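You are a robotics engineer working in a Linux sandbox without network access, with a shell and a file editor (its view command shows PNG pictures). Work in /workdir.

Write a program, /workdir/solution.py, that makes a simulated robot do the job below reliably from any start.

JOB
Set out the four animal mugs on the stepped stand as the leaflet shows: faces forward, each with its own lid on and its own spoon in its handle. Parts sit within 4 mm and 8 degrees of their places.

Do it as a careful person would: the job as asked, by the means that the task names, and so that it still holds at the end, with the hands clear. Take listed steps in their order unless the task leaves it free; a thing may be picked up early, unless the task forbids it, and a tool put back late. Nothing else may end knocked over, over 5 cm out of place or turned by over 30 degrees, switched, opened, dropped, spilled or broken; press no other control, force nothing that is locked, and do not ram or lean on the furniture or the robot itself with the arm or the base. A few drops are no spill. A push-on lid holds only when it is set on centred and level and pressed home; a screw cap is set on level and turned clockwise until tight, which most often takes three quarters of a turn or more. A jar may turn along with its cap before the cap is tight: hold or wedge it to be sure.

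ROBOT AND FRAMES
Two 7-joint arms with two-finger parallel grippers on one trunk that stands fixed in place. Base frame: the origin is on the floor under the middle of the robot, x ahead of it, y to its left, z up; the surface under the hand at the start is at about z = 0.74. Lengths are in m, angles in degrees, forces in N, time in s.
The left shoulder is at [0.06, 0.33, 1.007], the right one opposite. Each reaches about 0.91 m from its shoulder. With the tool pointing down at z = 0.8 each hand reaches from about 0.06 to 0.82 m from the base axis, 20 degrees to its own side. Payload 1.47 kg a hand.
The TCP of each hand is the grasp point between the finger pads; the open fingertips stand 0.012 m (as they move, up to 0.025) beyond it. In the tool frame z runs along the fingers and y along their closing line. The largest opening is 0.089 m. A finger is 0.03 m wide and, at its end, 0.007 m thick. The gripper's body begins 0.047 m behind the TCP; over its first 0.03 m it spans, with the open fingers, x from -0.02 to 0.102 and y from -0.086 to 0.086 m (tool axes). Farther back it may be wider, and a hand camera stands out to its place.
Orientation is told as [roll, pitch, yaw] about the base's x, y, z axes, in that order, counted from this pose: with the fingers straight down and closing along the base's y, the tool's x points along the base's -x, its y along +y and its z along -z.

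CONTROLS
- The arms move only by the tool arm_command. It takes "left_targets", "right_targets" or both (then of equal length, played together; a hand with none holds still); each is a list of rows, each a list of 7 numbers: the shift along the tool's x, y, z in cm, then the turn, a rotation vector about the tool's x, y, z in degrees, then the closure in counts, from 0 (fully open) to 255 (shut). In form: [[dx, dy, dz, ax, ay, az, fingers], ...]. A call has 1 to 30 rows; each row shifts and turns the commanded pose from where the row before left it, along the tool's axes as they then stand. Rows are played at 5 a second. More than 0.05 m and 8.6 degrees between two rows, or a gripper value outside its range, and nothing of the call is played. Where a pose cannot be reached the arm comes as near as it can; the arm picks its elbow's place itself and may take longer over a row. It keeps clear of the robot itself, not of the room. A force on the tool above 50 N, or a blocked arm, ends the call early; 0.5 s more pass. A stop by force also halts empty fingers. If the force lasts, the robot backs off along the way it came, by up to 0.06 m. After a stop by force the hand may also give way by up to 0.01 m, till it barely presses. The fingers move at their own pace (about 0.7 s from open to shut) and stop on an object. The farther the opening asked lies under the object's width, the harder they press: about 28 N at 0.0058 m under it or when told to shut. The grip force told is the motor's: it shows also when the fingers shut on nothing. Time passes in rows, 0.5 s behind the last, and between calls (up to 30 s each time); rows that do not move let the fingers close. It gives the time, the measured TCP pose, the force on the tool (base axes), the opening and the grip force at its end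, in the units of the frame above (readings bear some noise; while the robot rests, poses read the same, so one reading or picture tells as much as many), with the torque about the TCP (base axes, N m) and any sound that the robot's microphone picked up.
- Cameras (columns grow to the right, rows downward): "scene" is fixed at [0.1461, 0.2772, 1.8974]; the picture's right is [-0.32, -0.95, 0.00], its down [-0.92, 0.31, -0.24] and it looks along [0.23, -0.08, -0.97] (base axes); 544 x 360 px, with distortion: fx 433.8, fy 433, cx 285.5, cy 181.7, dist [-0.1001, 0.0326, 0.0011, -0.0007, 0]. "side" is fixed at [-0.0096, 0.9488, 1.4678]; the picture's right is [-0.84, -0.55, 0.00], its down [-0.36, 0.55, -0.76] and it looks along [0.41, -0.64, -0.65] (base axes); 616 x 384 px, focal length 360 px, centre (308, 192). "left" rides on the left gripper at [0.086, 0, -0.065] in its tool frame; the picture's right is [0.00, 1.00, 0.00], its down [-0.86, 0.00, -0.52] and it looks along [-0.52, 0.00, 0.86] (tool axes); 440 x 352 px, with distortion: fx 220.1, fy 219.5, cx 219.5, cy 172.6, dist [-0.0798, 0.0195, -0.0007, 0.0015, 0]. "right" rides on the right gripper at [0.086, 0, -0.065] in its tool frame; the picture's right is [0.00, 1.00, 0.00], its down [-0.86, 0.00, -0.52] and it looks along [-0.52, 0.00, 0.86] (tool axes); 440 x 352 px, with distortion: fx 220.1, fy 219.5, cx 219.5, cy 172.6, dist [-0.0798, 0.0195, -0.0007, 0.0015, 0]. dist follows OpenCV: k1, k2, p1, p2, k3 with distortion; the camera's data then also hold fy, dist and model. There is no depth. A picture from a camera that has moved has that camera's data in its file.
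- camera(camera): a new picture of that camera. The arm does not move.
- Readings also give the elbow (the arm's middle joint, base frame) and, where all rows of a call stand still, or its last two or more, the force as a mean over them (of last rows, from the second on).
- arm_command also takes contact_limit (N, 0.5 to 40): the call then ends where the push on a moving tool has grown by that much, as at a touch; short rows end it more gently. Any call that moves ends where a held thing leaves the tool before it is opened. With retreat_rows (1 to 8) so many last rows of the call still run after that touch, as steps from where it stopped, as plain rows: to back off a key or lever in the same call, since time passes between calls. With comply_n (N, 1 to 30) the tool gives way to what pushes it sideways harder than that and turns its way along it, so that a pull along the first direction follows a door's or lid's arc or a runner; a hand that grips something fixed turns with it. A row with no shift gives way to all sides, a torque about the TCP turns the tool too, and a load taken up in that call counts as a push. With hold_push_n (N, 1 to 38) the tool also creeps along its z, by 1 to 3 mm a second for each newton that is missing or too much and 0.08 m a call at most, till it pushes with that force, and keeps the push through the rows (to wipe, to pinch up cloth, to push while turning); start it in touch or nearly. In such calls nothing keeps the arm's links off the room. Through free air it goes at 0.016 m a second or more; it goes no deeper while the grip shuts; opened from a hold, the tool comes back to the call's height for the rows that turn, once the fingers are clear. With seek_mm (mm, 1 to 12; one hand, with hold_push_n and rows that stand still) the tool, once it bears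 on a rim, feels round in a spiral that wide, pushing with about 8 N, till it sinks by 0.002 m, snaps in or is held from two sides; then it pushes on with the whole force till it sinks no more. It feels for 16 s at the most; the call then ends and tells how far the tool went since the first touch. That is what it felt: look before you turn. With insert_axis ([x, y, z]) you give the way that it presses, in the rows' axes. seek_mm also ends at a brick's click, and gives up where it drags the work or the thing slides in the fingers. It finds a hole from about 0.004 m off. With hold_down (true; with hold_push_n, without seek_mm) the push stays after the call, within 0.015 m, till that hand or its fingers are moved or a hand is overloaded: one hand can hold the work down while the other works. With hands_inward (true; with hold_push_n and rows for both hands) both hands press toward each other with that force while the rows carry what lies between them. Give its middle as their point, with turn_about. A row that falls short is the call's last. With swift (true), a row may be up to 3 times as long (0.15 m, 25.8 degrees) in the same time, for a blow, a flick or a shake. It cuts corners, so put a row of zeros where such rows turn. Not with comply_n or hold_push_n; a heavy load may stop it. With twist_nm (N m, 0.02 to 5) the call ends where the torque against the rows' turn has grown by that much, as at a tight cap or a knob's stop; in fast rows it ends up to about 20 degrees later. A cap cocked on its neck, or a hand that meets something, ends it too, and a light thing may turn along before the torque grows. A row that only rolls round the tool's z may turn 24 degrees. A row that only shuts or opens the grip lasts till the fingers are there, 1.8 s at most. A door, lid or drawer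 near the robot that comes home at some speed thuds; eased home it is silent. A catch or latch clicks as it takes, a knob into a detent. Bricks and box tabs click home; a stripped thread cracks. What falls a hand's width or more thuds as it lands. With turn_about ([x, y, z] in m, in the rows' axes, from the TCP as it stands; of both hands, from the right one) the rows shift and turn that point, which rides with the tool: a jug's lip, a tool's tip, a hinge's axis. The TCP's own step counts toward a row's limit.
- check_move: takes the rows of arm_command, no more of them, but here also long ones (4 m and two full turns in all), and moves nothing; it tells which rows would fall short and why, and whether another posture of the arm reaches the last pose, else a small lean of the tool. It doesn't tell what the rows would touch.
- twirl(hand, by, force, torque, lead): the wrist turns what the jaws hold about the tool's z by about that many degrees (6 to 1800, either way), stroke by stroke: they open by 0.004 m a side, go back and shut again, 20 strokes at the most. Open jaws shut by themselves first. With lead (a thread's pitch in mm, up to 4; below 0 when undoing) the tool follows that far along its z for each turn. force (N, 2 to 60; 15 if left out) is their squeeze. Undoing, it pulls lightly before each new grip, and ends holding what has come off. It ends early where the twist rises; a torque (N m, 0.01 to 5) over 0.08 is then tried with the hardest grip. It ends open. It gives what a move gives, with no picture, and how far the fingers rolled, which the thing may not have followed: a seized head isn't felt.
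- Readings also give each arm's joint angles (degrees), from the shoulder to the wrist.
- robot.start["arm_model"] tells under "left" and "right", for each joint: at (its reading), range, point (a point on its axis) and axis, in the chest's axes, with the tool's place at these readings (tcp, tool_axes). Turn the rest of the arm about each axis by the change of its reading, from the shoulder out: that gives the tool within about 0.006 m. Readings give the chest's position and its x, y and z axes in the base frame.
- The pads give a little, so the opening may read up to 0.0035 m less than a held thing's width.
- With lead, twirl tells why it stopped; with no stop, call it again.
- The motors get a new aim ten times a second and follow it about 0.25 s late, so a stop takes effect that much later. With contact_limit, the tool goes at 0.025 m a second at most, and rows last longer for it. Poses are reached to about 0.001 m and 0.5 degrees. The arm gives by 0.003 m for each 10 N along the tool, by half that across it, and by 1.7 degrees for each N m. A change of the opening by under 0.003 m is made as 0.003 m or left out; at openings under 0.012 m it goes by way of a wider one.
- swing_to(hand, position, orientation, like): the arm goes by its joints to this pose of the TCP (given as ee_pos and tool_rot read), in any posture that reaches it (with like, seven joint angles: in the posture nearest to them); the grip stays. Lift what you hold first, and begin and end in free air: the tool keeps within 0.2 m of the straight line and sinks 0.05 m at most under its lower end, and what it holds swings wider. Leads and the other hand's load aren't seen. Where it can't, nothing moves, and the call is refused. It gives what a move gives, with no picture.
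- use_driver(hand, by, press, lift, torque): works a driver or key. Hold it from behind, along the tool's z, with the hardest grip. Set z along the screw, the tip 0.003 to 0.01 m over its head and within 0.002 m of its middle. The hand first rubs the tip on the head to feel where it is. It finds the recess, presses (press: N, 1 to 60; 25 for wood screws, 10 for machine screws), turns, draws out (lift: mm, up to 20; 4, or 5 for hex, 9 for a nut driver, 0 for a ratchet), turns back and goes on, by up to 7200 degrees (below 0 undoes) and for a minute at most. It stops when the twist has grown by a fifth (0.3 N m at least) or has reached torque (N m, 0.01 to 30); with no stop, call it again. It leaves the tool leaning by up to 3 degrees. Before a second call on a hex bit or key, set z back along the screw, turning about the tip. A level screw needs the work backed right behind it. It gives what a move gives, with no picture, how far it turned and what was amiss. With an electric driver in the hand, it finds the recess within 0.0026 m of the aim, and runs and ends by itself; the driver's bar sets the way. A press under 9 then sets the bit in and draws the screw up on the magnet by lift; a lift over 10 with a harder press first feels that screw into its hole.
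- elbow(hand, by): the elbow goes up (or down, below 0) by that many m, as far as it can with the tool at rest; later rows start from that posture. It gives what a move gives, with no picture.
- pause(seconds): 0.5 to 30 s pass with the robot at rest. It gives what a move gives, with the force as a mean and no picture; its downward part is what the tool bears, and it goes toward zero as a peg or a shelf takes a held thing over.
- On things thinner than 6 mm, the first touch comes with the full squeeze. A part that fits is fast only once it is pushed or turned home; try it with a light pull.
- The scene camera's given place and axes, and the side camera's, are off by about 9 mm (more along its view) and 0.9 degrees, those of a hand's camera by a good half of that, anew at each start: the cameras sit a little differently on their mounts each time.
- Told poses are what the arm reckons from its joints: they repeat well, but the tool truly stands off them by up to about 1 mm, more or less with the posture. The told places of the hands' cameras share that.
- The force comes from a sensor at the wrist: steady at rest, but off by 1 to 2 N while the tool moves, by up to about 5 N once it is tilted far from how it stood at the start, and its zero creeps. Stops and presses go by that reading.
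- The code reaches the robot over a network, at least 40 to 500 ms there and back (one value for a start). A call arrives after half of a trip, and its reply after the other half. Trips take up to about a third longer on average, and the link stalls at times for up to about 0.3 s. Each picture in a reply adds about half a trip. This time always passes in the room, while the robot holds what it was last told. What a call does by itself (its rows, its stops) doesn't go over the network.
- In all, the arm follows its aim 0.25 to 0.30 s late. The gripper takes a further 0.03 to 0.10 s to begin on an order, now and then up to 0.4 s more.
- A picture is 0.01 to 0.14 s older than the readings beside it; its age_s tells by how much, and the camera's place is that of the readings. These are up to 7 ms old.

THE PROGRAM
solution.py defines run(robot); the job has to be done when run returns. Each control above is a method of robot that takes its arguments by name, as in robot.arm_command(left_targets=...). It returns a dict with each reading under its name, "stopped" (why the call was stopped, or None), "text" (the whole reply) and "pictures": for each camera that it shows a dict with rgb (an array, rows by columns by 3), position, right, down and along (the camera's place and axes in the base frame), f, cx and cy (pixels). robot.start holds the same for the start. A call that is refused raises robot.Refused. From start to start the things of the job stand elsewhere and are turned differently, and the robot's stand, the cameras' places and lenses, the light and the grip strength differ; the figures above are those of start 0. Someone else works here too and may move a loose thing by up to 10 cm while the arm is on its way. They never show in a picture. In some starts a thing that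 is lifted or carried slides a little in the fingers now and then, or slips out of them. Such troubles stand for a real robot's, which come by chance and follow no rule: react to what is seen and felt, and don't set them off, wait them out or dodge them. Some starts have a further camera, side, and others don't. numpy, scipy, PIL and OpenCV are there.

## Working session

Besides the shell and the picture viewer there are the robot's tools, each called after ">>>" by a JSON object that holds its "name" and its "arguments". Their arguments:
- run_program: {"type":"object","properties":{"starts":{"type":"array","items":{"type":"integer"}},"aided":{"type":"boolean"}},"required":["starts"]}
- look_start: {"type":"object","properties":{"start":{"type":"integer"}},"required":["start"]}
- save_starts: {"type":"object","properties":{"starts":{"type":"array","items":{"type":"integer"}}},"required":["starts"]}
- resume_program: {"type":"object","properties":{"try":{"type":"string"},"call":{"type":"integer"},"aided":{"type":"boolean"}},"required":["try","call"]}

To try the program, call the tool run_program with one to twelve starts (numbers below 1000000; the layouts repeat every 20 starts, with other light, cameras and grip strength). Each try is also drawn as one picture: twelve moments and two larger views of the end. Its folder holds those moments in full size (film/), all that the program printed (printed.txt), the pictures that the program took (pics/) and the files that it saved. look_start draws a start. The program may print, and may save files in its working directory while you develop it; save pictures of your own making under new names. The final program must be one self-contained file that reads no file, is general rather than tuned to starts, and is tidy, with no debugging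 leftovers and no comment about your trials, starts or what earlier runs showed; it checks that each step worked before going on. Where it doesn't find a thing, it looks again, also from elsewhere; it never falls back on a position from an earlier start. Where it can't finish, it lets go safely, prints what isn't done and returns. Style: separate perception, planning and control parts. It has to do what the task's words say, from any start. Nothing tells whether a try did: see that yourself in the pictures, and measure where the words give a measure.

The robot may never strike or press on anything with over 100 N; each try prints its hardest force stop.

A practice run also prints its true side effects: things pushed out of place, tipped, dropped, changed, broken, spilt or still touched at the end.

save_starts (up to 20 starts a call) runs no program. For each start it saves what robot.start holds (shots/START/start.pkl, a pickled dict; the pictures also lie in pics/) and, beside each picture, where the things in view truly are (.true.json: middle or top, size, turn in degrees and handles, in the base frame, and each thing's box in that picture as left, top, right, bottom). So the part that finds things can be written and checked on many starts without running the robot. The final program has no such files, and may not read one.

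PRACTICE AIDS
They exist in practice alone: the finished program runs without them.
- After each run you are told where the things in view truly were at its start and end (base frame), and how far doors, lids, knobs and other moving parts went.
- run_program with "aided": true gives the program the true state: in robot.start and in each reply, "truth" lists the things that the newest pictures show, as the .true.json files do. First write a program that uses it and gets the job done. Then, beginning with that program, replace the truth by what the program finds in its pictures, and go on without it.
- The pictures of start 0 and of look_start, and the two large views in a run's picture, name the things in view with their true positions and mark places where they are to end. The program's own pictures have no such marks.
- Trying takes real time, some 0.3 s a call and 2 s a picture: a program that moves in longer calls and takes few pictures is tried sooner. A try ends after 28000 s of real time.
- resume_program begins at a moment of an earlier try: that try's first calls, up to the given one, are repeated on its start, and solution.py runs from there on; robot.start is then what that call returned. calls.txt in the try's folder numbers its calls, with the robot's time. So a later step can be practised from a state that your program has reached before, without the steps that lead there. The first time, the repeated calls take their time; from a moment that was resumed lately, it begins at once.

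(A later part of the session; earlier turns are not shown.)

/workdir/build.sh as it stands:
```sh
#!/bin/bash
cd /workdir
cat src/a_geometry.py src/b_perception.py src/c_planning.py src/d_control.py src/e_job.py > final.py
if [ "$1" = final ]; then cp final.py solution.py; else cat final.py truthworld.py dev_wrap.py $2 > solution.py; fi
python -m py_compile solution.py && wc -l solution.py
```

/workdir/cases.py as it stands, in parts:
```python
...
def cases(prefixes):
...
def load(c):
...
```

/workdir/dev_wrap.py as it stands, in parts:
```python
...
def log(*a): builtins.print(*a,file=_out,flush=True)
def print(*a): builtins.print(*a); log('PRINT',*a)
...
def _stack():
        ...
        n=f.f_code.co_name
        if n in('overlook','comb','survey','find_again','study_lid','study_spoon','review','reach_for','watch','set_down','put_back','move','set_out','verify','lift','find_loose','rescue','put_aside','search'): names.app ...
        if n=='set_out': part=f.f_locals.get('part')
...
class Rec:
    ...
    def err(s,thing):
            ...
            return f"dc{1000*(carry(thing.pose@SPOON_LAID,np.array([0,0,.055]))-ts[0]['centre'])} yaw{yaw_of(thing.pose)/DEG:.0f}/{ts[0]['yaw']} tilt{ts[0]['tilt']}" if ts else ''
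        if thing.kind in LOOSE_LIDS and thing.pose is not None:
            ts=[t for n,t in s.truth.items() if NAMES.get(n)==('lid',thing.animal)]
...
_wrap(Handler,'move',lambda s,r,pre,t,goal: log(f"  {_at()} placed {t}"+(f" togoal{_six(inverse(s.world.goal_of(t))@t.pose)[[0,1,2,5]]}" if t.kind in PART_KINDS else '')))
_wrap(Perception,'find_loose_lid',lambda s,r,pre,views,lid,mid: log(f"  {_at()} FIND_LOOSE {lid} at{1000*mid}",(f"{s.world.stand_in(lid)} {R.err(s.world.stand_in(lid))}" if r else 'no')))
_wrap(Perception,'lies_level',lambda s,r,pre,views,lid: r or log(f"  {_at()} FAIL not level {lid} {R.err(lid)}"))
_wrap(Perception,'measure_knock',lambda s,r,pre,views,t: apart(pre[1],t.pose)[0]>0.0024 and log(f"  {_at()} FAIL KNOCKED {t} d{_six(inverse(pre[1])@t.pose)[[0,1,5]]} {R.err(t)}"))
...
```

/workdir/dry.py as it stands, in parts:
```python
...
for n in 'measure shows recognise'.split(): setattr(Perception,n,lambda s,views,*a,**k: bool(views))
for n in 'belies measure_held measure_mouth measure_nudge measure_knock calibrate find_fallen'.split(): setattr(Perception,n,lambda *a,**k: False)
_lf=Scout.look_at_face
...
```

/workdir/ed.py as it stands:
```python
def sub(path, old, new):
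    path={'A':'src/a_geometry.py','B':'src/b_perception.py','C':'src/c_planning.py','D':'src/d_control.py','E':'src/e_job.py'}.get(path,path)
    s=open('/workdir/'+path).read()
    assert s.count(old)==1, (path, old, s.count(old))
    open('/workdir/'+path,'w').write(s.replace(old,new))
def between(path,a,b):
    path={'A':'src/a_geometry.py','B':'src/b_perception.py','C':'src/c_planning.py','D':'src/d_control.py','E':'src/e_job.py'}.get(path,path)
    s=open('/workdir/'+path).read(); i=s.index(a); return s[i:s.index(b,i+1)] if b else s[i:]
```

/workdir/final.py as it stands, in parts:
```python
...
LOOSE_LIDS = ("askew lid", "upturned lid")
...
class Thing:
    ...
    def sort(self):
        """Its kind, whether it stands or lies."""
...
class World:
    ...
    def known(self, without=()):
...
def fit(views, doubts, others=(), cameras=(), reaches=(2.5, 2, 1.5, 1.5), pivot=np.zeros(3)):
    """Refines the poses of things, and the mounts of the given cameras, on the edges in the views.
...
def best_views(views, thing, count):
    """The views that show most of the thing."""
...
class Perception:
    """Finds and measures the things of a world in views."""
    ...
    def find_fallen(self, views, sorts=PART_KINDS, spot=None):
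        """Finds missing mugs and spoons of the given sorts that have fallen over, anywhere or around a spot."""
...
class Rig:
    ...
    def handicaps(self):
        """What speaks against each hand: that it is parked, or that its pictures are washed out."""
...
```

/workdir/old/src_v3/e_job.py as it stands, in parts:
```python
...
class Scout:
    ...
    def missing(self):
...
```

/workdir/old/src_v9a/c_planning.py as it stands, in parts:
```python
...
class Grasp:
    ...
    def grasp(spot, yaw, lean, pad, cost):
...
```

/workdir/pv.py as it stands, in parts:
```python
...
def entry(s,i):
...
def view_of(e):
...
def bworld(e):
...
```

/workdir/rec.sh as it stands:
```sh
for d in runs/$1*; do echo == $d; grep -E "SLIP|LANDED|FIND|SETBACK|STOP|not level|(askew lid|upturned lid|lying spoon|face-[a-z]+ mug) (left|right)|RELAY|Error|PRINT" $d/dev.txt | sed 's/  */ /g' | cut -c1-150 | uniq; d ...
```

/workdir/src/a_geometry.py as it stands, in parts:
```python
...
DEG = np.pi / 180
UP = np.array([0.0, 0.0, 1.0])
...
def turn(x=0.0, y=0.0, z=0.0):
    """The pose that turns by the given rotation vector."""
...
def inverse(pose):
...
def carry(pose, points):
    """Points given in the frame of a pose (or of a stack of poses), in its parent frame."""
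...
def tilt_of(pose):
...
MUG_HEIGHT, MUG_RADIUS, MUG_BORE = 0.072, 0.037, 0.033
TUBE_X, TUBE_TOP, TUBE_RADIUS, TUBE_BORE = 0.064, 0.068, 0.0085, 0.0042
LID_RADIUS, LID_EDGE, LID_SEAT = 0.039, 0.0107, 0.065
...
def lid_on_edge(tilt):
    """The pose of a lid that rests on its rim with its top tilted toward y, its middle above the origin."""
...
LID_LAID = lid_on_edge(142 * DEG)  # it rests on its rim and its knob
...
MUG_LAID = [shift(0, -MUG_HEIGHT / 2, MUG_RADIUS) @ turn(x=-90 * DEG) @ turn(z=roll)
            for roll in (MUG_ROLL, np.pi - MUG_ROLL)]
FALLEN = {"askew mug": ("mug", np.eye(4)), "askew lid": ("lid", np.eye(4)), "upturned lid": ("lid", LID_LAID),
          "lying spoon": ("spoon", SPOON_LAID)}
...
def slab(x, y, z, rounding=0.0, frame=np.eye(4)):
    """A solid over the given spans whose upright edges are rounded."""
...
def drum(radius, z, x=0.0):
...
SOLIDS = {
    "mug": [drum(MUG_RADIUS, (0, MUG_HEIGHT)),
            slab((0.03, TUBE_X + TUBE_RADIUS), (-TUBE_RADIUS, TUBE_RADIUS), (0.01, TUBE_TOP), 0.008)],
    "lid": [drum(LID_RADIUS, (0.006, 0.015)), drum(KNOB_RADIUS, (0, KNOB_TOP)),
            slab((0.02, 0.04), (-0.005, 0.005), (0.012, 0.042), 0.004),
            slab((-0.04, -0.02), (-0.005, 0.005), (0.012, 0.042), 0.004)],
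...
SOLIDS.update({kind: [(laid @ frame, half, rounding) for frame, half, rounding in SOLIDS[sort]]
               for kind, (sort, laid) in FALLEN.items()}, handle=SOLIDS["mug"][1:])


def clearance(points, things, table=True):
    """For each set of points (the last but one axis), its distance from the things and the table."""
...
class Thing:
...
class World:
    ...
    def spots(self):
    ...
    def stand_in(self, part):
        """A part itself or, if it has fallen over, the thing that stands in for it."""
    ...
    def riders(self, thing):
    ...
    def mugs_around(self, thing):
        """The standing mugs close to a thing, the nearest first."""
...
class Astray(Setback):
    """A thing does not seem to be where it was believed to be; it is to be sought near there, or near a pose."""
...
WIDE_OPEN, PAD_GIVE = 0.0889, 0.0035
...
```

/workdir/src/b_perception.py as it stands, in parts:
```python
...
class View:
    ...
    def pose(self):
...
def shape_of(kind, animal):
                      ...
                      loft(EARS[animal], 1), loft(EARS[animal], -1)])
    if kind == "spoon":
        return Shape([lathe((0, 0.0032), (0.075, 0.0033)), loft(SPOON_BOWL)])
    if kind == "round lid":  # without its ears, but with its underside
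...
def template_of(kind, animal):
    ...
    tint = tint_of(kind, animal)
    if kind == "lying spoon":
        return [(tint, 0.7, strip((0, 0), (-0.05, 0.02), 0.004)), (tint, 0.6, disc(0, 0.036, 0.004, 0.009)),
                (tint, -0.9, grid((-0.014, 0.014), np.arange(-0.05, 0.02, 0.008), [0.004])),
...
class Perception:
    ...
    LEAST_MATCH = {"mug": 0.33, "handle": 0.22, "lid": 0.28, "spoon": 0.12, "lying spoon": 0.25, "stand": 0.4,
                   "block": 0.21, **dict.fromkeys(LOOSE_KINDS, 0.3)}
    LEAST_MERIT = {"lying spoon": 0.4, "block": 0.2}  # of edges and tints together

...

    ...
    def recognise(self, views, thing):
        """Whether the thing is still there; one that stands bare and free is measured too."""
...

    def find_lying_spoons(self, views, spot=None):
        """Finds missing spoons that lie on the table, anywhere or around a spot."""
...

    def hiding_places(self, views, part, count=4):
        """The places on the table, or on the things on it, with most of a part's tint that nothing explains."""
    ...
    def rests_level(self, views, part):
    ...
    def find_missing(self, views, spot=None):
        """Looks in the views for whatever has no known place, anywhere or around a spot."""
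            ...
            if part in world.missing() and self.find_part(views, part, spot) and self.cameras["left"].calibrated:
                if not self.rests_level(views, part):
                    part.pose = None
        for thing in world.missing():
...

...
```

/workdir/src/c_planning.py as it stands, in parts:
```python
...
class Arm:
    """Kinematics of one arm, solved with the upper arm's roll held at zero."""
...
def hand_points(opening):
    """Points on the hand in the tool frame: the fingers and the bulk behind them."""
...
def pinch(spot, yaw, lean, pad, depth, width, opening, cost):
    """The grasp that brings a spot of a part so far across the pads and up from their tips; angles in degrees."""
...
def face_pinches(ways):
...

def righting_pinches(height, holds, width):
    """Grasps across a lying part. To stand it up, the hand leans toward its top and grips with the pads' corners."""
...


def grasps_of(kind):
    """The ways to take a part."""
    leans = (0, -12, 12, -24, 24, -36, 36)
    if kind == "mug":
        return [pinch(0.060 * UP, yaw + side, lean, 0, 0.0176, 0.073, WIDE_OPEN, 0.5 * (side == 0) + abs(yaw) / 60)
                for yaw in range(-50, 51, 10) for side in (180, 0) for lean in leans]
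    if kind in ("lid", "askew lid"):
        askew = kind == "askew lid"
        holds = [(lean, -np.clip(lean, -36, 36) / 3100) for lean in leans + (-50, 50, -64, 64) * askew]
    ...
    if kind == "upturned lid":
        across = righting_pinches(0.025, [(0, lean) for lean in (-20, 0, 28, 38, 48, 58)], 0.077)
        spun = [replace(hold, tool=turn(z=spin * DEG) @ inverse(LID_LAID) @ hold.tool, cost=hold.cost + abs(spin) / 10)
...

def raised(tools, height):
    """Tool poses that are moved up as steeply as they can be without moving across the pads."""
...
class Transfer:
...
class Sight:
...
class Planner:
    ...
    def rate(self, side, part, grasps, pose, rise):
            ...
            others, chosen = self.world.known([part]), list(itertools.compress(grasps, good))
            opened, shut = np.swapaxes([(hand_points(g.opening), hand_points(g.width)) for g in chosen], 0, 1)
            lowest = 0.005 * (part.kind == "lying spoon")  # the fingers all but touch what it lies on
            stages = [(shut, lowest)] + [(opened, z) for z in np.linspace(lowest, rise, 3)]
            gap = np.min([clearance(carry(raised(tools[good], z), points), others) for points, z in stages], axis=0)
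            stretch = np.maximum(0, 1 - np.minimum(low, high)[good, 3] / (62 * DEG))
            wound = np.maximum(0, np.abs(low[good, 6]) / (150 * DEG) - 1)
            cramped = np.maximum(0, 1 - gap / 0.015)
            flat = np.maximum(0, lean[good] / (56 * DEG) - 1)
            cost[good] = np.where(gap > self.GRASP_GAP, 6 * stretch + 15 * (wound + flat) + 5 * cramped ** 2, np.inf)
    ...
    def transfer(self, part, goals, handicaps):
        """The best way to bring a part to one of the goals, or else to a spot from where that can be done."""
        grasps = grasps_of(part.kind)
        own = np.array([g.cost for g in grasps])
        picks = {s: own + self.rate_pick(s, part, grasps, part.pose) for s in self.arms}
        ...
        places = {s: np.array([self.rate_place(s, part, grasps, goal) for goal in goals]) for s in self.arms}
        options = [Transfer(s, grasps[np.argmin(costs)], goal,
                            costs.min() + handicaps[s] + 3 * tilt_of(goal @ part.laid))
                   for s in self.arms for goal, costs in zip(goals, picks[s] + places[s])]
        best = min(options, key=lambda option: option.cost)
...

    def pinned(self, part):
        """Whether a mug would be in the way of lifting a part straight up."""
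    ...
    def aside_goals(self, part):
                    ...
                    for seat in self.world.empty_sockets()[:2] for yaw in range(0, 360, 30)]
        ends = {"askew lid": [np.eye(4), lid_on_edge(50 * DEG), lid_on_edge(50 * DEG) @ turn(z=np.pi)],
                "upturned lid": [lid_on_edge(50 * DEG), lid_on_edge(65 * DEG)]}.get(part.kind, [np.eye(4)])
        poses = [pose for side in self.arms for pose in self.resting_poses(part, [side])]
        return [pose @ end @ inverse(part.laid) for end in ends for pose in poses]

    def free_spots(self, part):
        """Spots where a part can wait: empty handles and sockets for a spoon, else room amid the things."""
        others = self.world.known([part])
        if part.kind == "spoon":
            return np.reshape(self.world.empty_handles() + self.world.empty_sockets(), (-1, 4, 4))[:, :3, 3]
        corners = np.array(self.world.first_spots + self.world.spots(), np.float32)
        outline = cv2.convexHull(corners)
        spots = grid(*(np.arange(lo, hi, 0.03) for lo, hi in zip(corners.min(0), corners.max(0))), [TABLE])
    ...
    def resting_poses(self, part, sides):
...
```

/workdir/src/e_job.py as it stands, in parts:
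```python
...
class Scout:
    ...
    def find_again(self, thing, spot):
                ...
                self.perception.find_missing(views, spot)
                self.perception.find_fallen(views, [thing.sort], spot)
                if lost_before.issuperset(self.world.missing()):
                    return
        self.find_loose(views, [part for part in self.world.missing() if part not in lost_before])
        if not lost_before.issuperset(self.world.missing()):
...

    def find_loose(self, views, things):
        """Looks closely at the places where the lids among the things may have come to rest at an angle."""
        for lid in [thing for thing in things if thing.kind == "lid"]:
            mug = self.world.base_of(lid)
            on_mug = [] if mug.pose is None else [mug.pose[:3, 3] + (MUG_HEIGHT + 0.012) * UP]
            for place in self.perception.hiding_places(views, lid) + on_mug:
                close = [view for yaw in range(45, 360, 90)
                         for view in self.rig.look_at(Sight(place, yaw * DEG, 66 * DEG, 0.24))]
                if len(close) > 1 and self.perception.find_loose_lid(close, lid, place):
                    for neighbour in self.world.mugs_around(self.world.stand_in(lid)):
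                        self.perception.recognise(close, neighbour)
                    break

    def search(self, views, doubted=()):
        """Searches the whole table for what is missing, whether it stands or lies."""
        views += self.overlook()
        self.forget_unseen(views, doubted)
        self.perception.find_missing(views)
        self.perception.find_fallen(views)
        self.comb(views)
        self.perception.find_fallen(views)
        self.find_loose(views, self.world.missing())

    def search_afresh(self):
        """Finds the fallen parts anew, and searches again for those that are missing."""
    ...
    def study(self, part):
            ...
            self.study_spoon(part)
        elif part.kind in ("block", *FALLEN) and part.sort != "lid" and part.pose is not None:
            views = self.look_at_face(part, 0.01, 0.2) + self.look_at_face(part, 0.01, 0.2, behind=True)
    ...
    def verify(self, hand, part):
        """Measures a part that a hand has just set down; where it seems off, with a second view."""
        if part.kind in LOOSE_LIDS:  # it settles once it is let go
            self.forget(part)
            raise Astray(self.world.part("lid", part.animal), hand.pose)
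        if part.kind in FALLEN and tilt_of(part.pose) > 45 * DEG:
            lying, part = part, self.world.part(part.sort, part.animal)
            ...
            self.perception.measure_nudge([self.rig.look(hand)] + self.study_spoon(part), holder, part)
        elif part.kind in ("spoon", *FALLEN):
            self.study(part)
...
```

```bash
cd /workdir && python - <<'EOF'
from ed import *
sub('C', between('C','def righting_pinches','def grasps_of'), '''def rim_pinches():
    """Grasps across an upturned lid. To turn it over, the hand leans toward its top and grips with the pads' corners."""
    halfway = 42  # from this lean, it leans about as far to the other side at the end
    across = [pinch(0.025 * UP, 90 * side, lean * side, -0.005 * side * np.sign(lean), 0.009, 0.077, WIDE_OPEN,
                    (abs(lean - halfway) - abs(lean)) / 12) for side in (1, -1) for lean in (-20, 0, 28, 38, 48, 58)]
    return [replace(hold, tool=turn(z=spin * DEG) @ inverse(LID_LAID) @ hold.tool, cost=hold.cost + abs(spin) / 10)
            for spin in (0, -30, 30, -60, 60, 90) for hold in across]


def wall_pinches(tilt):
    """Grasps across a mug from all sides; the best lean is halfway to standing it up, or else to laying it down."""
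    halfway = (tilt / DEG + 90 * (tilt > 120 * DEG)) / 2
    return [pinch((MUG_HEIGHT / 2 + 0.012 * np.cos(lean * DEG)) * UP, yaw, lean, -0.005 * np.sin(2 * lean * DEG), 0.009,
                  0.074, WIDE_OPEN, (abs(abs(lean) - halfway) - abs(lean)) / 12)
            for yaw in range(0, 360, 10) for lean in range(-165, 181, 15)]


''')
sub('C','''def grasps_of(kind):
    """The ways to take a part."""
    leans = (0, -12, 12, -24, 24, -36, 36)
''','''def grasps_of(part):
    """The ways to take a part."""
    kind, leans = part.kind, (0, -12, 12, -24, 24, -36, 36)
''')
sub('C','''    if kind in ("lid", "askew lid"):
        askew''','''    if kind == "askew mug":
        return wall_pinches(tilt_of(part.pose))
    if kind in ("lid", "askew lid"):
        askew''')
sub('C', between('C','        across = righting_pinches','    if kind == "spoon":\n        hiding'), '''        return [replace(hold, tool=LID_LAID @ hold.tool) for hold in rim_pinches() + face_pinches(range(250, 291, 10))]
''')
sub('C', between('C','    if kind == "lying spoon":\n        holds','def raised'), '''    holds = ((0, 0), (-0.02, 0), (-0.04, 0), (0.01, 24), (0.01, 36), (0.01, 45))  # of a lying spoon
    return [pinch((0, y, 0.0033), 90 * side, lean * side, -0.0135 * side * (lean > 0), 0.0018, 0.0063, 0.031,
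                  -lean / 12) for side in (1, -1) for y, lean in holds]


''')
sub('C','''            opened, shut = np.swapaxes''','''            others += [Thing("handle", pose=pose)] * (part.kind == "askew mug")
            opened, shut = np.swapaxes''')
sub('C','''        grasps = grasps_of(part.kind)
''','''        grasps = self.shortlist(part) if part.kind == "askew mug" else grasps_of(part)
''')
sub('C','''    def pinned(self, part):''','''    def shortlist(self, part, count=48):
        """Out of the many ways to take a part, those that suit one of the arms best."""
        grasps = grasps_of(part)
        costs = np.min([self.rate_pick(side, part, grasps, part.pose) for side in self.arms], axis=0)
        return [grasps[i] for i in np.argsort(costs + [g.cost for g in grasps])[:count]]

    def pinned(self, part):''')
sub('C','''        ends = {"askew lid": [np.eye(4),''','''        ends = {"askew mug": [np.eye(4), *MUG_LAID],
                "askew lid": [np.eye(4),''')
s=open('src/e_job.py').read().replace('LOOSE_LIDS','LOOSE_KINDS'); open('src/e_job.py','w').write(s)
sub('E','''                self.perception.find_fallen(views, [thing.sort], spot)
''','''                if thing.sort == "spoon":
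                    self.perception.find_lying_spoons(views, spot)
''')
sub('E', between('E','    def find_loose(self','    def search_afresh'), '''    def find_loose(self, views, things):
        """Looks closely at the places where the mugs and lids among the things may have come to rest at an angle."""
        for part in [thing for thing in things if thing.kind in ("mug", "lid")]:
            mug = self.world.part("mug", part.animal)
            on_mug = [] if mug.pose is None else [mug.pose[:3, 3] + (MUG_HEIGHT + 0.012) * UP]
            for place in self.perception.hiding_places(views, part) + on_mug:
                close = [view for yaw in range(45, 360, 90)
                         for view in self.rig.look_at(Sight(place, yaw * DEG, 66 * DEG, 0.24))]
                if len(close) > 1 and self.perception.find_loose(close, part, place):
                    for neighbour in self.world.mugs_around(self.world.stand_in(part)):
                        self.perception.recognise(close, neighbour)
                    break

    def search(self, views, doubted=()):
        """Searches the whole table for what is missing, whether it stands or lies."""
        views += self.overlook()
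        self.forget_unseen(views, doubted)
        self.perception.find_missing(views)
        self.perception.find_lying_spoons(views)
        self.comb(views)
        self.perception.find_lying_spoons(views)
        self.find_loose(views, self.world.missing())

''')
sub('E','''elif part.kind in ("block", *FALLEN) and part.sort != "lid" and part.pose is not None:''','''elif part.kind in ("block", "lying spoon") and part.pose is not None:''')
sub('E','''raise Astray(self.world.part("lid", part.animal), hand.pose)
        if part.kind in FALLEN and tilt_of''','''raise Astray(self.world.part(part.sort, part.animal), hand.pose)
        if part.kind == "lying spoon" and tilt_of''')
sub('E','''elif part.kind in ("spoon", *FALLEN):''','''elif part.sort == "spoon":''')
s=open('dev_wrap.py').read().replace("thing.kind in LOOSE_LIDS and","thing.kind in ('askew lid','upturned lid') and").replace("'find_loose_lid'","'find_loose'").replace("'lies_level'","'rests_level'"); open('dev_wrap.py','w').write(s)
s=open('dry.py').read().replace('find_fallen','find_lying_spoons'); open('dry.py','w').write(s)
s=open('t_loose.py').read().replace('find_loose_lid','find_loose'); open('t_loose.py','w').write(s)
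s=open('rec.sh').read().replace('face-[a-z]+ mug','askew mug'); open('rec.sh','w').write(s)
EOF
./build.sh dev dev_slip.py; cat dev_slip.py; grep -n "Arm(" dry.py t_plan.py | head -3 | cut -c1-220; grep -n "grasps_of" *.py | grep -v "^final\|^solution" | cut -c1-120
```

```text
2543 solution.py

# dev test: parts are let go on their way, so that their recovery is exercised
_SORTS=('mug',); _P=0.7; _RANGE=(0.35,0.97); _GATHER=False
_slipped=set(); _fly=Rig.fly; _rng=[None]; _last=[None]
def _fly2(self,hand,goal,load=None):
    if _rng[0] is None: _rng[0]=np.random.default_rng(int(abs(R.start['left_ee_pos'][0]*1e4+R.start['right_ee_pos'][1]*1e7)+R.start['pictures']['left']['rgb'].sum()))
    if load is not None and load.kind in _SORTS and load not in _slipped:
        _slipped.add(load)
        if _rng[0].random()<_P:
            points=np.vstack([hand_points(hand.width),carry(inverse(hand.pose)@load.pose,solid_points(load.kind))])
            corners=self.planner.route(hand.side,hand.aim,hand.joints,goal,points,[load])
            if corners[0][1] is None: hand.slide(corners[0][0],stride=0.04,rest=False)
            end=[j for p,j in corners if j is not None][-1]; j=hand.joints+_rng[0].uniform(*_RANGE)*(end-hand.joints)
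            hand.swing(self.planner.arms[hand.side].forward(j[None])[0][0],j)
            grip=inverse(hand.pose)@load.pose
            hand.set_opening(min(WIDE_OPEN,hand.width+0.014)); hand.settle(); hand.set_opening(0)
            log('SLIP',load,_at(),hand.pose[:3,3]*1000); _last[0]=load
            load.pose=hand.pose@grip
    return _fly(self,hand,goal,load)
Rig.fly=_fly2
_fa=Scout.find_again
def _fa2(self,thing,spot):
    if thing is not _last[0]: return _fa(self,thing,spot)
    _last[0]=None
    if not _GATHER:
        _fa(self,thing,spot)
        log('LANDED',[(t['name'],t['centre'],t['tilt']) for n,t in R.truth.items() if NAMES.get(n)==(thing.kind,thing.animal)]); return
    self.rig.rise(); views=[]; p0=len(R.log); self.forget(thing)
    for yaw in (0,90,180,270): views+=self.rig.look_at(Sight(np.append(spot,TABLE+0.06),yaw*DEG,62*DEG,0.32))
    t=[t for n,t in R.truth.items() if NAMES.get(n)==(thing.kind,thing.animal)][0]; p1=len(R.log)
    for yaw in (45,135,225,315): views+=self.rig.look_at(Sight(np.array(t['centre'])+_rng[0].normal(0,.005,3),yaw*DEG,62*DEG,0.24))
    log('CASE',thing.animal,thing.kind,p0,p1,len(R.log),t['centre'],t['tilt'])
Scout.find_again=_fa2
_soa=Job.set_out_all
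def _soa2(self,kind,share):
    if PART_KINDS.index(kind)<=PART_KINDS.index(_SORTS[-1]): _soa(self,kind,share)
Job.set_out_all=_soa2
_ip=Job.in_place
Job.in_place=lambda self,part,share=1.0: PART_KINDS.index(part.kind)>PART_KINDS.index(_SORTS[-1]) or _ip(self,part,share)
dry.py:48:        s.arm=Arm(robot.start['arm_model'][side],np.array(robot.start['chest position'])); s.arm.limits=np.radians(robot.start['arm_model'][side]['range']); s.arm.limits[3,0]=max(s.arm.limits[3,0],15*DEG)
t_plan.py:8:    arms={h:Arm(S['arm_model'][h],np.array(S['chest position'])) for h in('left','right')}
dev_both.py:3:_flipped=set(); _which=('koala',); _go=grasps_of; _steep=[False]; _H=HANDLING['lid']; _mv=Handler.move
dev_both.py:4:def grasps_of(kind):
dev_flip.py:3:_flipped=set(); _go=grasps_of; _steep=[False]; _H=HANDLING['lid']; _mv=Handler.move
dev_flip.py:4:def grasps_of(kind):
dev_flip_data.py:3:_flipped=set(); _sd=Handler.set_down; _go=grasps_of; _steep=[False]
dev_flip_data.py:4:def grasps_of(kind):
dev_redo.py:14:        _did.add(part); grasps=grasps_of(part.kind); own=np.array([g.cost for g in grasps]); t0=time.proc
t_ls.py:10:pl=M.Planner(w,arms); part=w.part('lying spoon',an); gs=M.grasps_of('lying spoon')
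```

```bash
cd /workdir && cat > t_mplan.py <<'EOF'
from cases import *
cs=cases(['045']); TT={**pickle.load(open('d1.pkl','rb')),**pickle.load(open('d2.pkl','rb'))}
for i in eval(sys.argv[1]):
    c=cs[i]; w,P,far,near=load(c); w.part('mug',c['animal']).pose=None; tr=near[-1].e['truth'][c['animal']+' mug']
    S=pickle.load(open(c['d']+'/log.pkl','rb'))[0] if 0 else pickle.load(open('shots/%d/start.pkl'%(int(c['d'].split('start')[1])%20),'rb'))
    arms={h:M.Arm(S['arm_model'][h],np.array(S['chest position'])) for h in('left','right')}
    T=TT[i]; h=M.carry(M.inverse(T),np.array(tr['handles'][0])); T=T@M.turn(z=np.arctan2(h[1],h[0]))
    part=w.part('askew mug',c['animal']); part.pose=T; w.first_spots=bworld(entry(c['d'],18)).spots(); pl=M.Planner(w,arms); t0=time.time()
    s='%d %s tilt %.0f roll %.0f'%(i,c['animal'],c['tilt'],np.degrees(np.arcsin(T[2,0])))
    try:
        r=pl.transfer(part,pl.aside_goals(part),{'left':0,'right':1}); a,b=T@r.grasp.tool,r.goal@r.grasp.tool
        lean=lambda t:'%.0f/%.0f'%(np.degrees(np.arccos(-t[2,2])),np.degrees(np.arcsin(t[2,1])))
        s+=' %s cost %.1f pick %s place %s goal tilt %.0f'%(r.side,r.cost,lean(a),lean(b),M.tilt_of(r.goal)/M.DEG)
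    except M.Setback as e: s+=' '+str(e)+' around:'+str([str(m) for m in w.mugs_around(part)])+' z%.0f'%(1000*(c['centre'][2]-.74))
    print(s,'%.0fs'%(time.time()-t0),flush=True)
EOF
export OMP_NUM_THREADS=1 OPENBLAS_NUM_THREADS=1; python t_mplan.py "[0,1,2,3,4,5,6,8,9,10]" > o1.txt 2>&1 & python t_mplan.py "[11,12,13,14,17,18,19,21,22,23,24]" > o2.txt 2>&1; wait; cat o1.txt o2.txt
```

```text
0 frog tilt 8 roll -5 left cost 0.3 pick 8/5 place 0/0 goal tilt 0 8s
1 bunny tilt 91 roll -27 left cost 14.3 pick 20/13 place 20/14 goal tilt 90 9s
2 koala tilt 6 roll -5 left cost 0.3 pick 6/5 place 0/0 goal tilt 0 7s
3 frog tilt 180 roll -0 no way to bring the frog askew mug to its place around:[] z36 7s
4 bunny tilt 0 roll -0 left cost 1.2 pick 15/-0 place 15/0 goal tilt 0 7s
5 frog tilt 11 roll -11 left cost 0.5 pick 11/-6 place 0/0 goal tilt 0 9s
6 bunny tilt 7 roll 6 left cost 0.3 pick 6/1 place 0/0 goal tilt 0 8s
8 fox tilt 28 roll 24 left cost 0.1 pick 39/-21 place 15/0 goal tilt 0 8s
9 frog tilt 91 roll -27 left cost 9.1 pick 23/23 place 24/24 goal tilt 90 9s
10 bunny tilt 91 roll -27 left cost 6.9 pick 38/-23 place 60/0 goal tilt 0 8s
11 koala tilt 0 roll 0 left cost 0.0 pick 0/0 place 0/0 goal tilt 0 8s
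12 fox tilt 96 roll -23 left cost 4.9 pick 47/-26 place 60/0 goal tilt 0 8s
13 frog tilt 94 roll -52 left cost 1.6 pick 49/-8 place 45/0 goal tilt 0 9s
14 bunny tilt 89 roll -30 left cost 8.8 pick 25/-20 place 28/-24 goal tilt 90 8s
17 frog tilt 91 roll -27 left cost 9.2 pick 23/-23 place 24/-24 goal tilt 90 9s
18 bunny tilt 91 roll -5 left cost 12.0 pick 35/35 place 14/14 goal tilt 90 8s
19 koala tilt 91 roll -27 left cost 6.2 pick 38/23 place 60/0 goal tilt 0 8s
21 koala tilt 91 roll -2 no way to take the koala askew mug around:['bunny mug'] z36 0s
22 frog tilt 91 roll -27 left cost 10.1 pick 13/13 place 14/14 goal tilt 90 9s
23 bunny tilt 91 roll -27 left cost 6.2 pick 38/-23 place 60/0 goal tilt 0 8s
24 fox tilt 91 roll 76 left cost 5.9 pick 35/16 place 60/0 goal tilt 0 9s
```

```bash
cd /workdir && python - <<'EOF'
from ed import *
sub('A','''}, handle=SOLIDS["mug"][1:])
''','''})
''')
sub('A','''    "lid": [drum(LID_RADIUS''','''    "handle": [drum(TUBE_RADIUS, (0.01, TUBE_TOP), TUBE_X), slab((0.03, TUBE_X), (-0.004, 0.004), (0.01, TUBE_TOP))],
    "lid": [drum(LID_RADIUS''')
sub('C', between('C','            others += [Thing("handle"','            stretch ='), '''            opened, shut = np.swapaxes([(hand_points(g.opening), hand_points(g.width)) for g in chosen], 0, 1)
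            lowest = 0.005 * (part.kind == "lying spoon")  # the fingers all but touch what it lies on
            stages = [(shut, lowest)] + [(opened, z) for z in np.linspace(lowest, rise, 3)]
            swept = np.hstack([carry(raised(tools[good], z), points) for points, z in stages])
            gap = clearance(swept, others)
            if part.kind == "askew mug":  # its own handle may be in the way, but it moves with the mug
                gap = np.minimum(gap, 2 * clearance(swept, [Thing("handle", pose=pose)], table=False) - 0.003)
''')
sub('C','''        options = [Transfer(s, grasps[np.argmin(costs)], goal,
                            costs.min() + handicaps[s] + 3 * tilt_of(goal @ part.laid))
''','''        toll = 12 if part.sort == "mug" else 3  # for a goal at which the part is not upright yet
        options = [Transfer(s, grasps[np.argmin(costs)], goal,
                            costs.min() + handicaps[s] + toll * tilt_of(goal @ part.laid))
''')
sub('C','count=48','count=96')
EOF
export OMP_NUM_THREADS=1 OPENBLAS_NUM_THREADS=1; python t_mplan.py "[0,1,3,8,9,10,12,13]" > o1.txt 2>&1 & python t_mplan.py "[14,17,18,19,22,23,24]" > o2.txt 2>&1; wait; cat o1.txt o2.txt
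```

```text
0 frog tilt 8 roll -5 left cost 0.3 pick 8/5 place 0/0 goal tilt 0 13s
1 bunny tilt 91 roll -27 left cost 4.3 pick 46/13 place 45/0 goal tilt 0 11s
3 frog tilt 180 roll -0 no way to bring the frog askew mug to its place around:[] z36 12s
8 fox tilt 28 roll 24 left cost 0.1 pick 39/-21 place 15/0 goal tilt 0 12s
9 frog tilt 91 roll -27 left cost 22.1 pick 20/13 place 20/14 goal tilt 90 12s
10 bunny tilt 91 roll -27 left cost 3.5 pick 34/-13 place 60/0 goal tilt 0 13s
12 fox tilt 96 roll -23 left cost 3.1 pick 42/-16 place 60/0 goal tilt 0 12s
13 frog tilt 94 roll -52 left cost 1.5 pick 49/-8 place 45/0 goal tilt 0 13s
14 bunny tilt 89 roll -30 left cost 21.4 pick 17/-10 place 20/-14 goal tilt 90 12s
17 frog tilt 91 roll -27 left cost 23.2 pick 20/-13 place 20/-14 goal tilt 90 11s
18 bunny tilt 91 roll -5 left cost 23.6 pick 25/-25 place 4/-4 goal tilt 90 12s
19 koala tilt 91 roll -27 left cost 3.5 pick 33/13 place 60/0 goal tilt 0 11s
22 frog tilt 91 roll -27 left cost 22.5 pick 13/-13 place 14/-14 goal tilt 90 12s
23 bunny tilt 91 roll -27 left cost 4.3 pick 47/13 place 45/0 goal tilt 0 12s
24 fox tilt 91 roll 76 left cost 4.5 pick 35/16 place 60/0 goal tilt 0 12s
```

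```bash
cd /workdir && python - <<'EOF'
from ed import *
sub('C', between('C','def wall_pinches','def grasps_of'), '''def wall_pinches(tilt, leans=range(-165, 181, 15)):
    """Grasps across a mug from all sides; the best lean is halfway to standing it up, or else to laying it down."""
    halfway = (tilt / DEG + 90 * (tilt > 120 * DEG)) / 2
    return [pinch((MUG_HEIGHT / 2 + 0.012 * np.cos(lean * DEG)) * UP, yaw, lean, -0.005 * np.sin(2 * lean * DEG), 0.009,
                  0.074, WIDE_OPEN, (abs(abs(lean) - halfway) - abs(lean)) / 12)
            for yaw in range(0, 360, 10) for lean in leans]


''')
sub('C', between('C','        ends = {"askew mug"','    def free_spots'), '''        poses = [pose for side in self.arms for pose in self.resting_poses(part, [side])]
        if part.kind == "askew mug":  # it may be laid down first where it can be stood up next
            righting = wall_pinches(90 * DEG, (-45, 45))
            return poses + [pose @ end for end in MUG_LAID for pose in poses
                            if any(self.rate_pick(side, part, righting, pose @ end).min() < 4 for side in self.arms)]
        ends = {"askew lid": [np.eye(4), lid_on_edge(50 * DEG), lid_on_edge(50 * DEG) @ turn(z=np.pi)],
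                "upturned lid": [lid_on_edge(50 * DEG), lid_on_edge(65 * DEG)]}.get(part.kind, [np.eye(4)])
        return [pose @ end @ inverse(part.laid) for end in ends for pose in poses]

''')
EOF
cat >> t_mplan.py <<'EOF'
    if len(sys.argv)>2:
        gs=M.grasps_of(part); L=[(y,l) for y in range(0,360,10) for l in range(-165,181,15)]
        pk=np.min([pl.rate_pick(h,part,gs,T) for h in arms],0); goals=pl.aside_goals(part); print(len(goals),T[:3,3],np.degrees(np.arctan2(T[1,0],T[0,0])),w.stand.pose[:2,3])
        for l in (120,135,150,-120,-135,-150): print(l,[y for (y,ll),c_ in zip(L,pk) if ll==l and np.isfinite(c_)])
        pc=np.min([pl.rate_place(h,part,gs,g) for h in arms for g in goals[-40::7]],0)
        for l in (120,135,150,-120,-135,-150): print('place',l,[y for (y,ll),c_ in zip(L,pc) if ll==l and np.isfinite(c_)])
EOF
export OMP_NUM_THREADS=1 OPENBLAS_NUM_THREADS=1; python t_mplan.py "[3]" x > o1.txt 2>&1 & python t_mplan.py "[9,14,17,18,22]" > o2.txt 2>&1; wait; cat o1.txt o2.txt
```

```text
3 frog tilt 180 roll -0 no way to bring the frog askew mug to its place around:[] z36 13s
72 [0.59 0.66 0.81] 161.0447706008037 [0.4  0.19]
120 []
135 [30, 40]
150 [0, 10, 20, 30, 40, 50, 330, 340, 350]
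-120 [190, 200, 210, 220]
-135 [170, 180, 190, 200, 210, 220]
-150 [10, 20, 150, 160, 170, 180, 190, 200, 210, 220, 230]
place 120 [130, 140, 230]
place 135 [130]
place 150 []
place -120 [50, 310, 320]
place -135 []
place -150 []
9 frog tilt 91 roll -27 left cost 22.1 pick 20/13 place 20/14 goal tilt 90 12s
14 bunny tilt 89 roll -30 left cost 21.4 pick 17/-10 place 20/-14 goal tilt 90 13s
17 frog tilt 91 roll -27 left cost 23.2 pick 20/-13 place 20/-14 goal tilt 90 13s
18 bunny tilt 91 roll -5 left cost 23.6 pick 25/-25 place 4/-4 goal tilt 90 13s
22 frog tilt 91 roll -27 left cost 22.5 pick 13/-13 place 14/-14 goal tilt 90 14s
```

```bash
cd /workdir && cat > t_x.py <<'EOF'
from pv import *
import itertools
res=[]
for d in sorted(glob.glob('runs/044*'))[int(sys.argv[1])::2]:
    L=pickle.load(open(d+'/log.pkl','rb'))[1]; n=[i for i,e in enumerate(L) if 'survey' in e['tag']][-1]
    es=[entry(d,i) for i in range(n+1)]; vs=[view_of(e) for e in es]; w=bworld(entry(d,n+1)); P=M.Perception(w); row=[]
    def dev(views,part):
        loose=M.Thing('askew mug',part.animal,part.pose); M.fit(M.best_views(views,part,5),{loose:M.LOOSE},w.known([part]),reaches=(5,4,3,2,1.5))
        return M.tilt_of(loose.pose)/M.DEG,1000*(loose.pose-part.pose)[2,3]
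    for a in M.ANIMALS:
        m=w.part('mug',a); bv=M.best_views(vs,m,4)
        res.append(('all',*dev(vs,m))); res+=[('pair',*dev(list(p),m)) for p in (bv[:2],bv[1:3])]
    k=[i for i,e in enumerate(L) if 'review' in e['tag']][-2:]; vs=[view_of(entry(d,i)) for i in k]; w=bworld(entry(d,k[-1]))
    res+=[('lidded',*dev(vs,w.part('mug',a))) for a in M.ANIMALS]
for k in('all','pair','lidded'):
    v=np.abs([r[1:] for r in res if r[0]==k]); print(k,len(v),'tilt',np.sort(v[:,0])[-4:].round(1),'dz',np.sort(v[:,1])[-4:].round(1))
EOF
export OMP_NUM_THREADS=1 OPENBLAS_NUM_THREADS=1; python t_x.py 0 > o1.txt 2>&1 & python t_x.py 1 > o2.txt 2>&1; wait; cat o1.txt o2.txt; ./build.sh dev dev_slip.py; awk 'length>120' final.py
```

```text
all 24 tilt [1.6 1.6 1.7 1.8] dz [1.2 1.2 1.4 1.7]
pair 48 tilt [3.9 4.3 4.7 5.7] dz [3.1 3.8 4.  4.3]
lidded 24 tilt [3.6 3.6 4.9 5.5] dz [3.9 4.  4.2 6. ]
all 24 tilt [2.  2.  2.3 2.8] dz [0.6 0.8 1.  1.5]
pair 48 tilt [2.9 3.1 3.2 4.2] dz [2.6 3.1 4.  6.6]
lidded 24 tilt [2.6 2.7 3.4 4.7] dz [3.9 4.  4.4 4.8]
2550 solution.py
    """Grasps across an upturned lid. To turn it over, the hand leans toward its top and grips with the pads' corners."""
```

```bash
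cd /workdir && python - <<'EOF'
from ed import *
sub('B','''                if not self.rests_level(views, part):
''','''                if not (world.riders(part) or self.rests_level(views, part)):
''')
sub('C','''    """Grasps across an upturned lid. To turn it over, the hand leans toward its top and grips with the pads' corners."""''','''    """Grasps across an upturned lid. To right it, the hand leans toward its top and grips with the pads' corners."""''')
EOF
./build.sh dev dev_slip.py
```

```text
2550 solution.py
```

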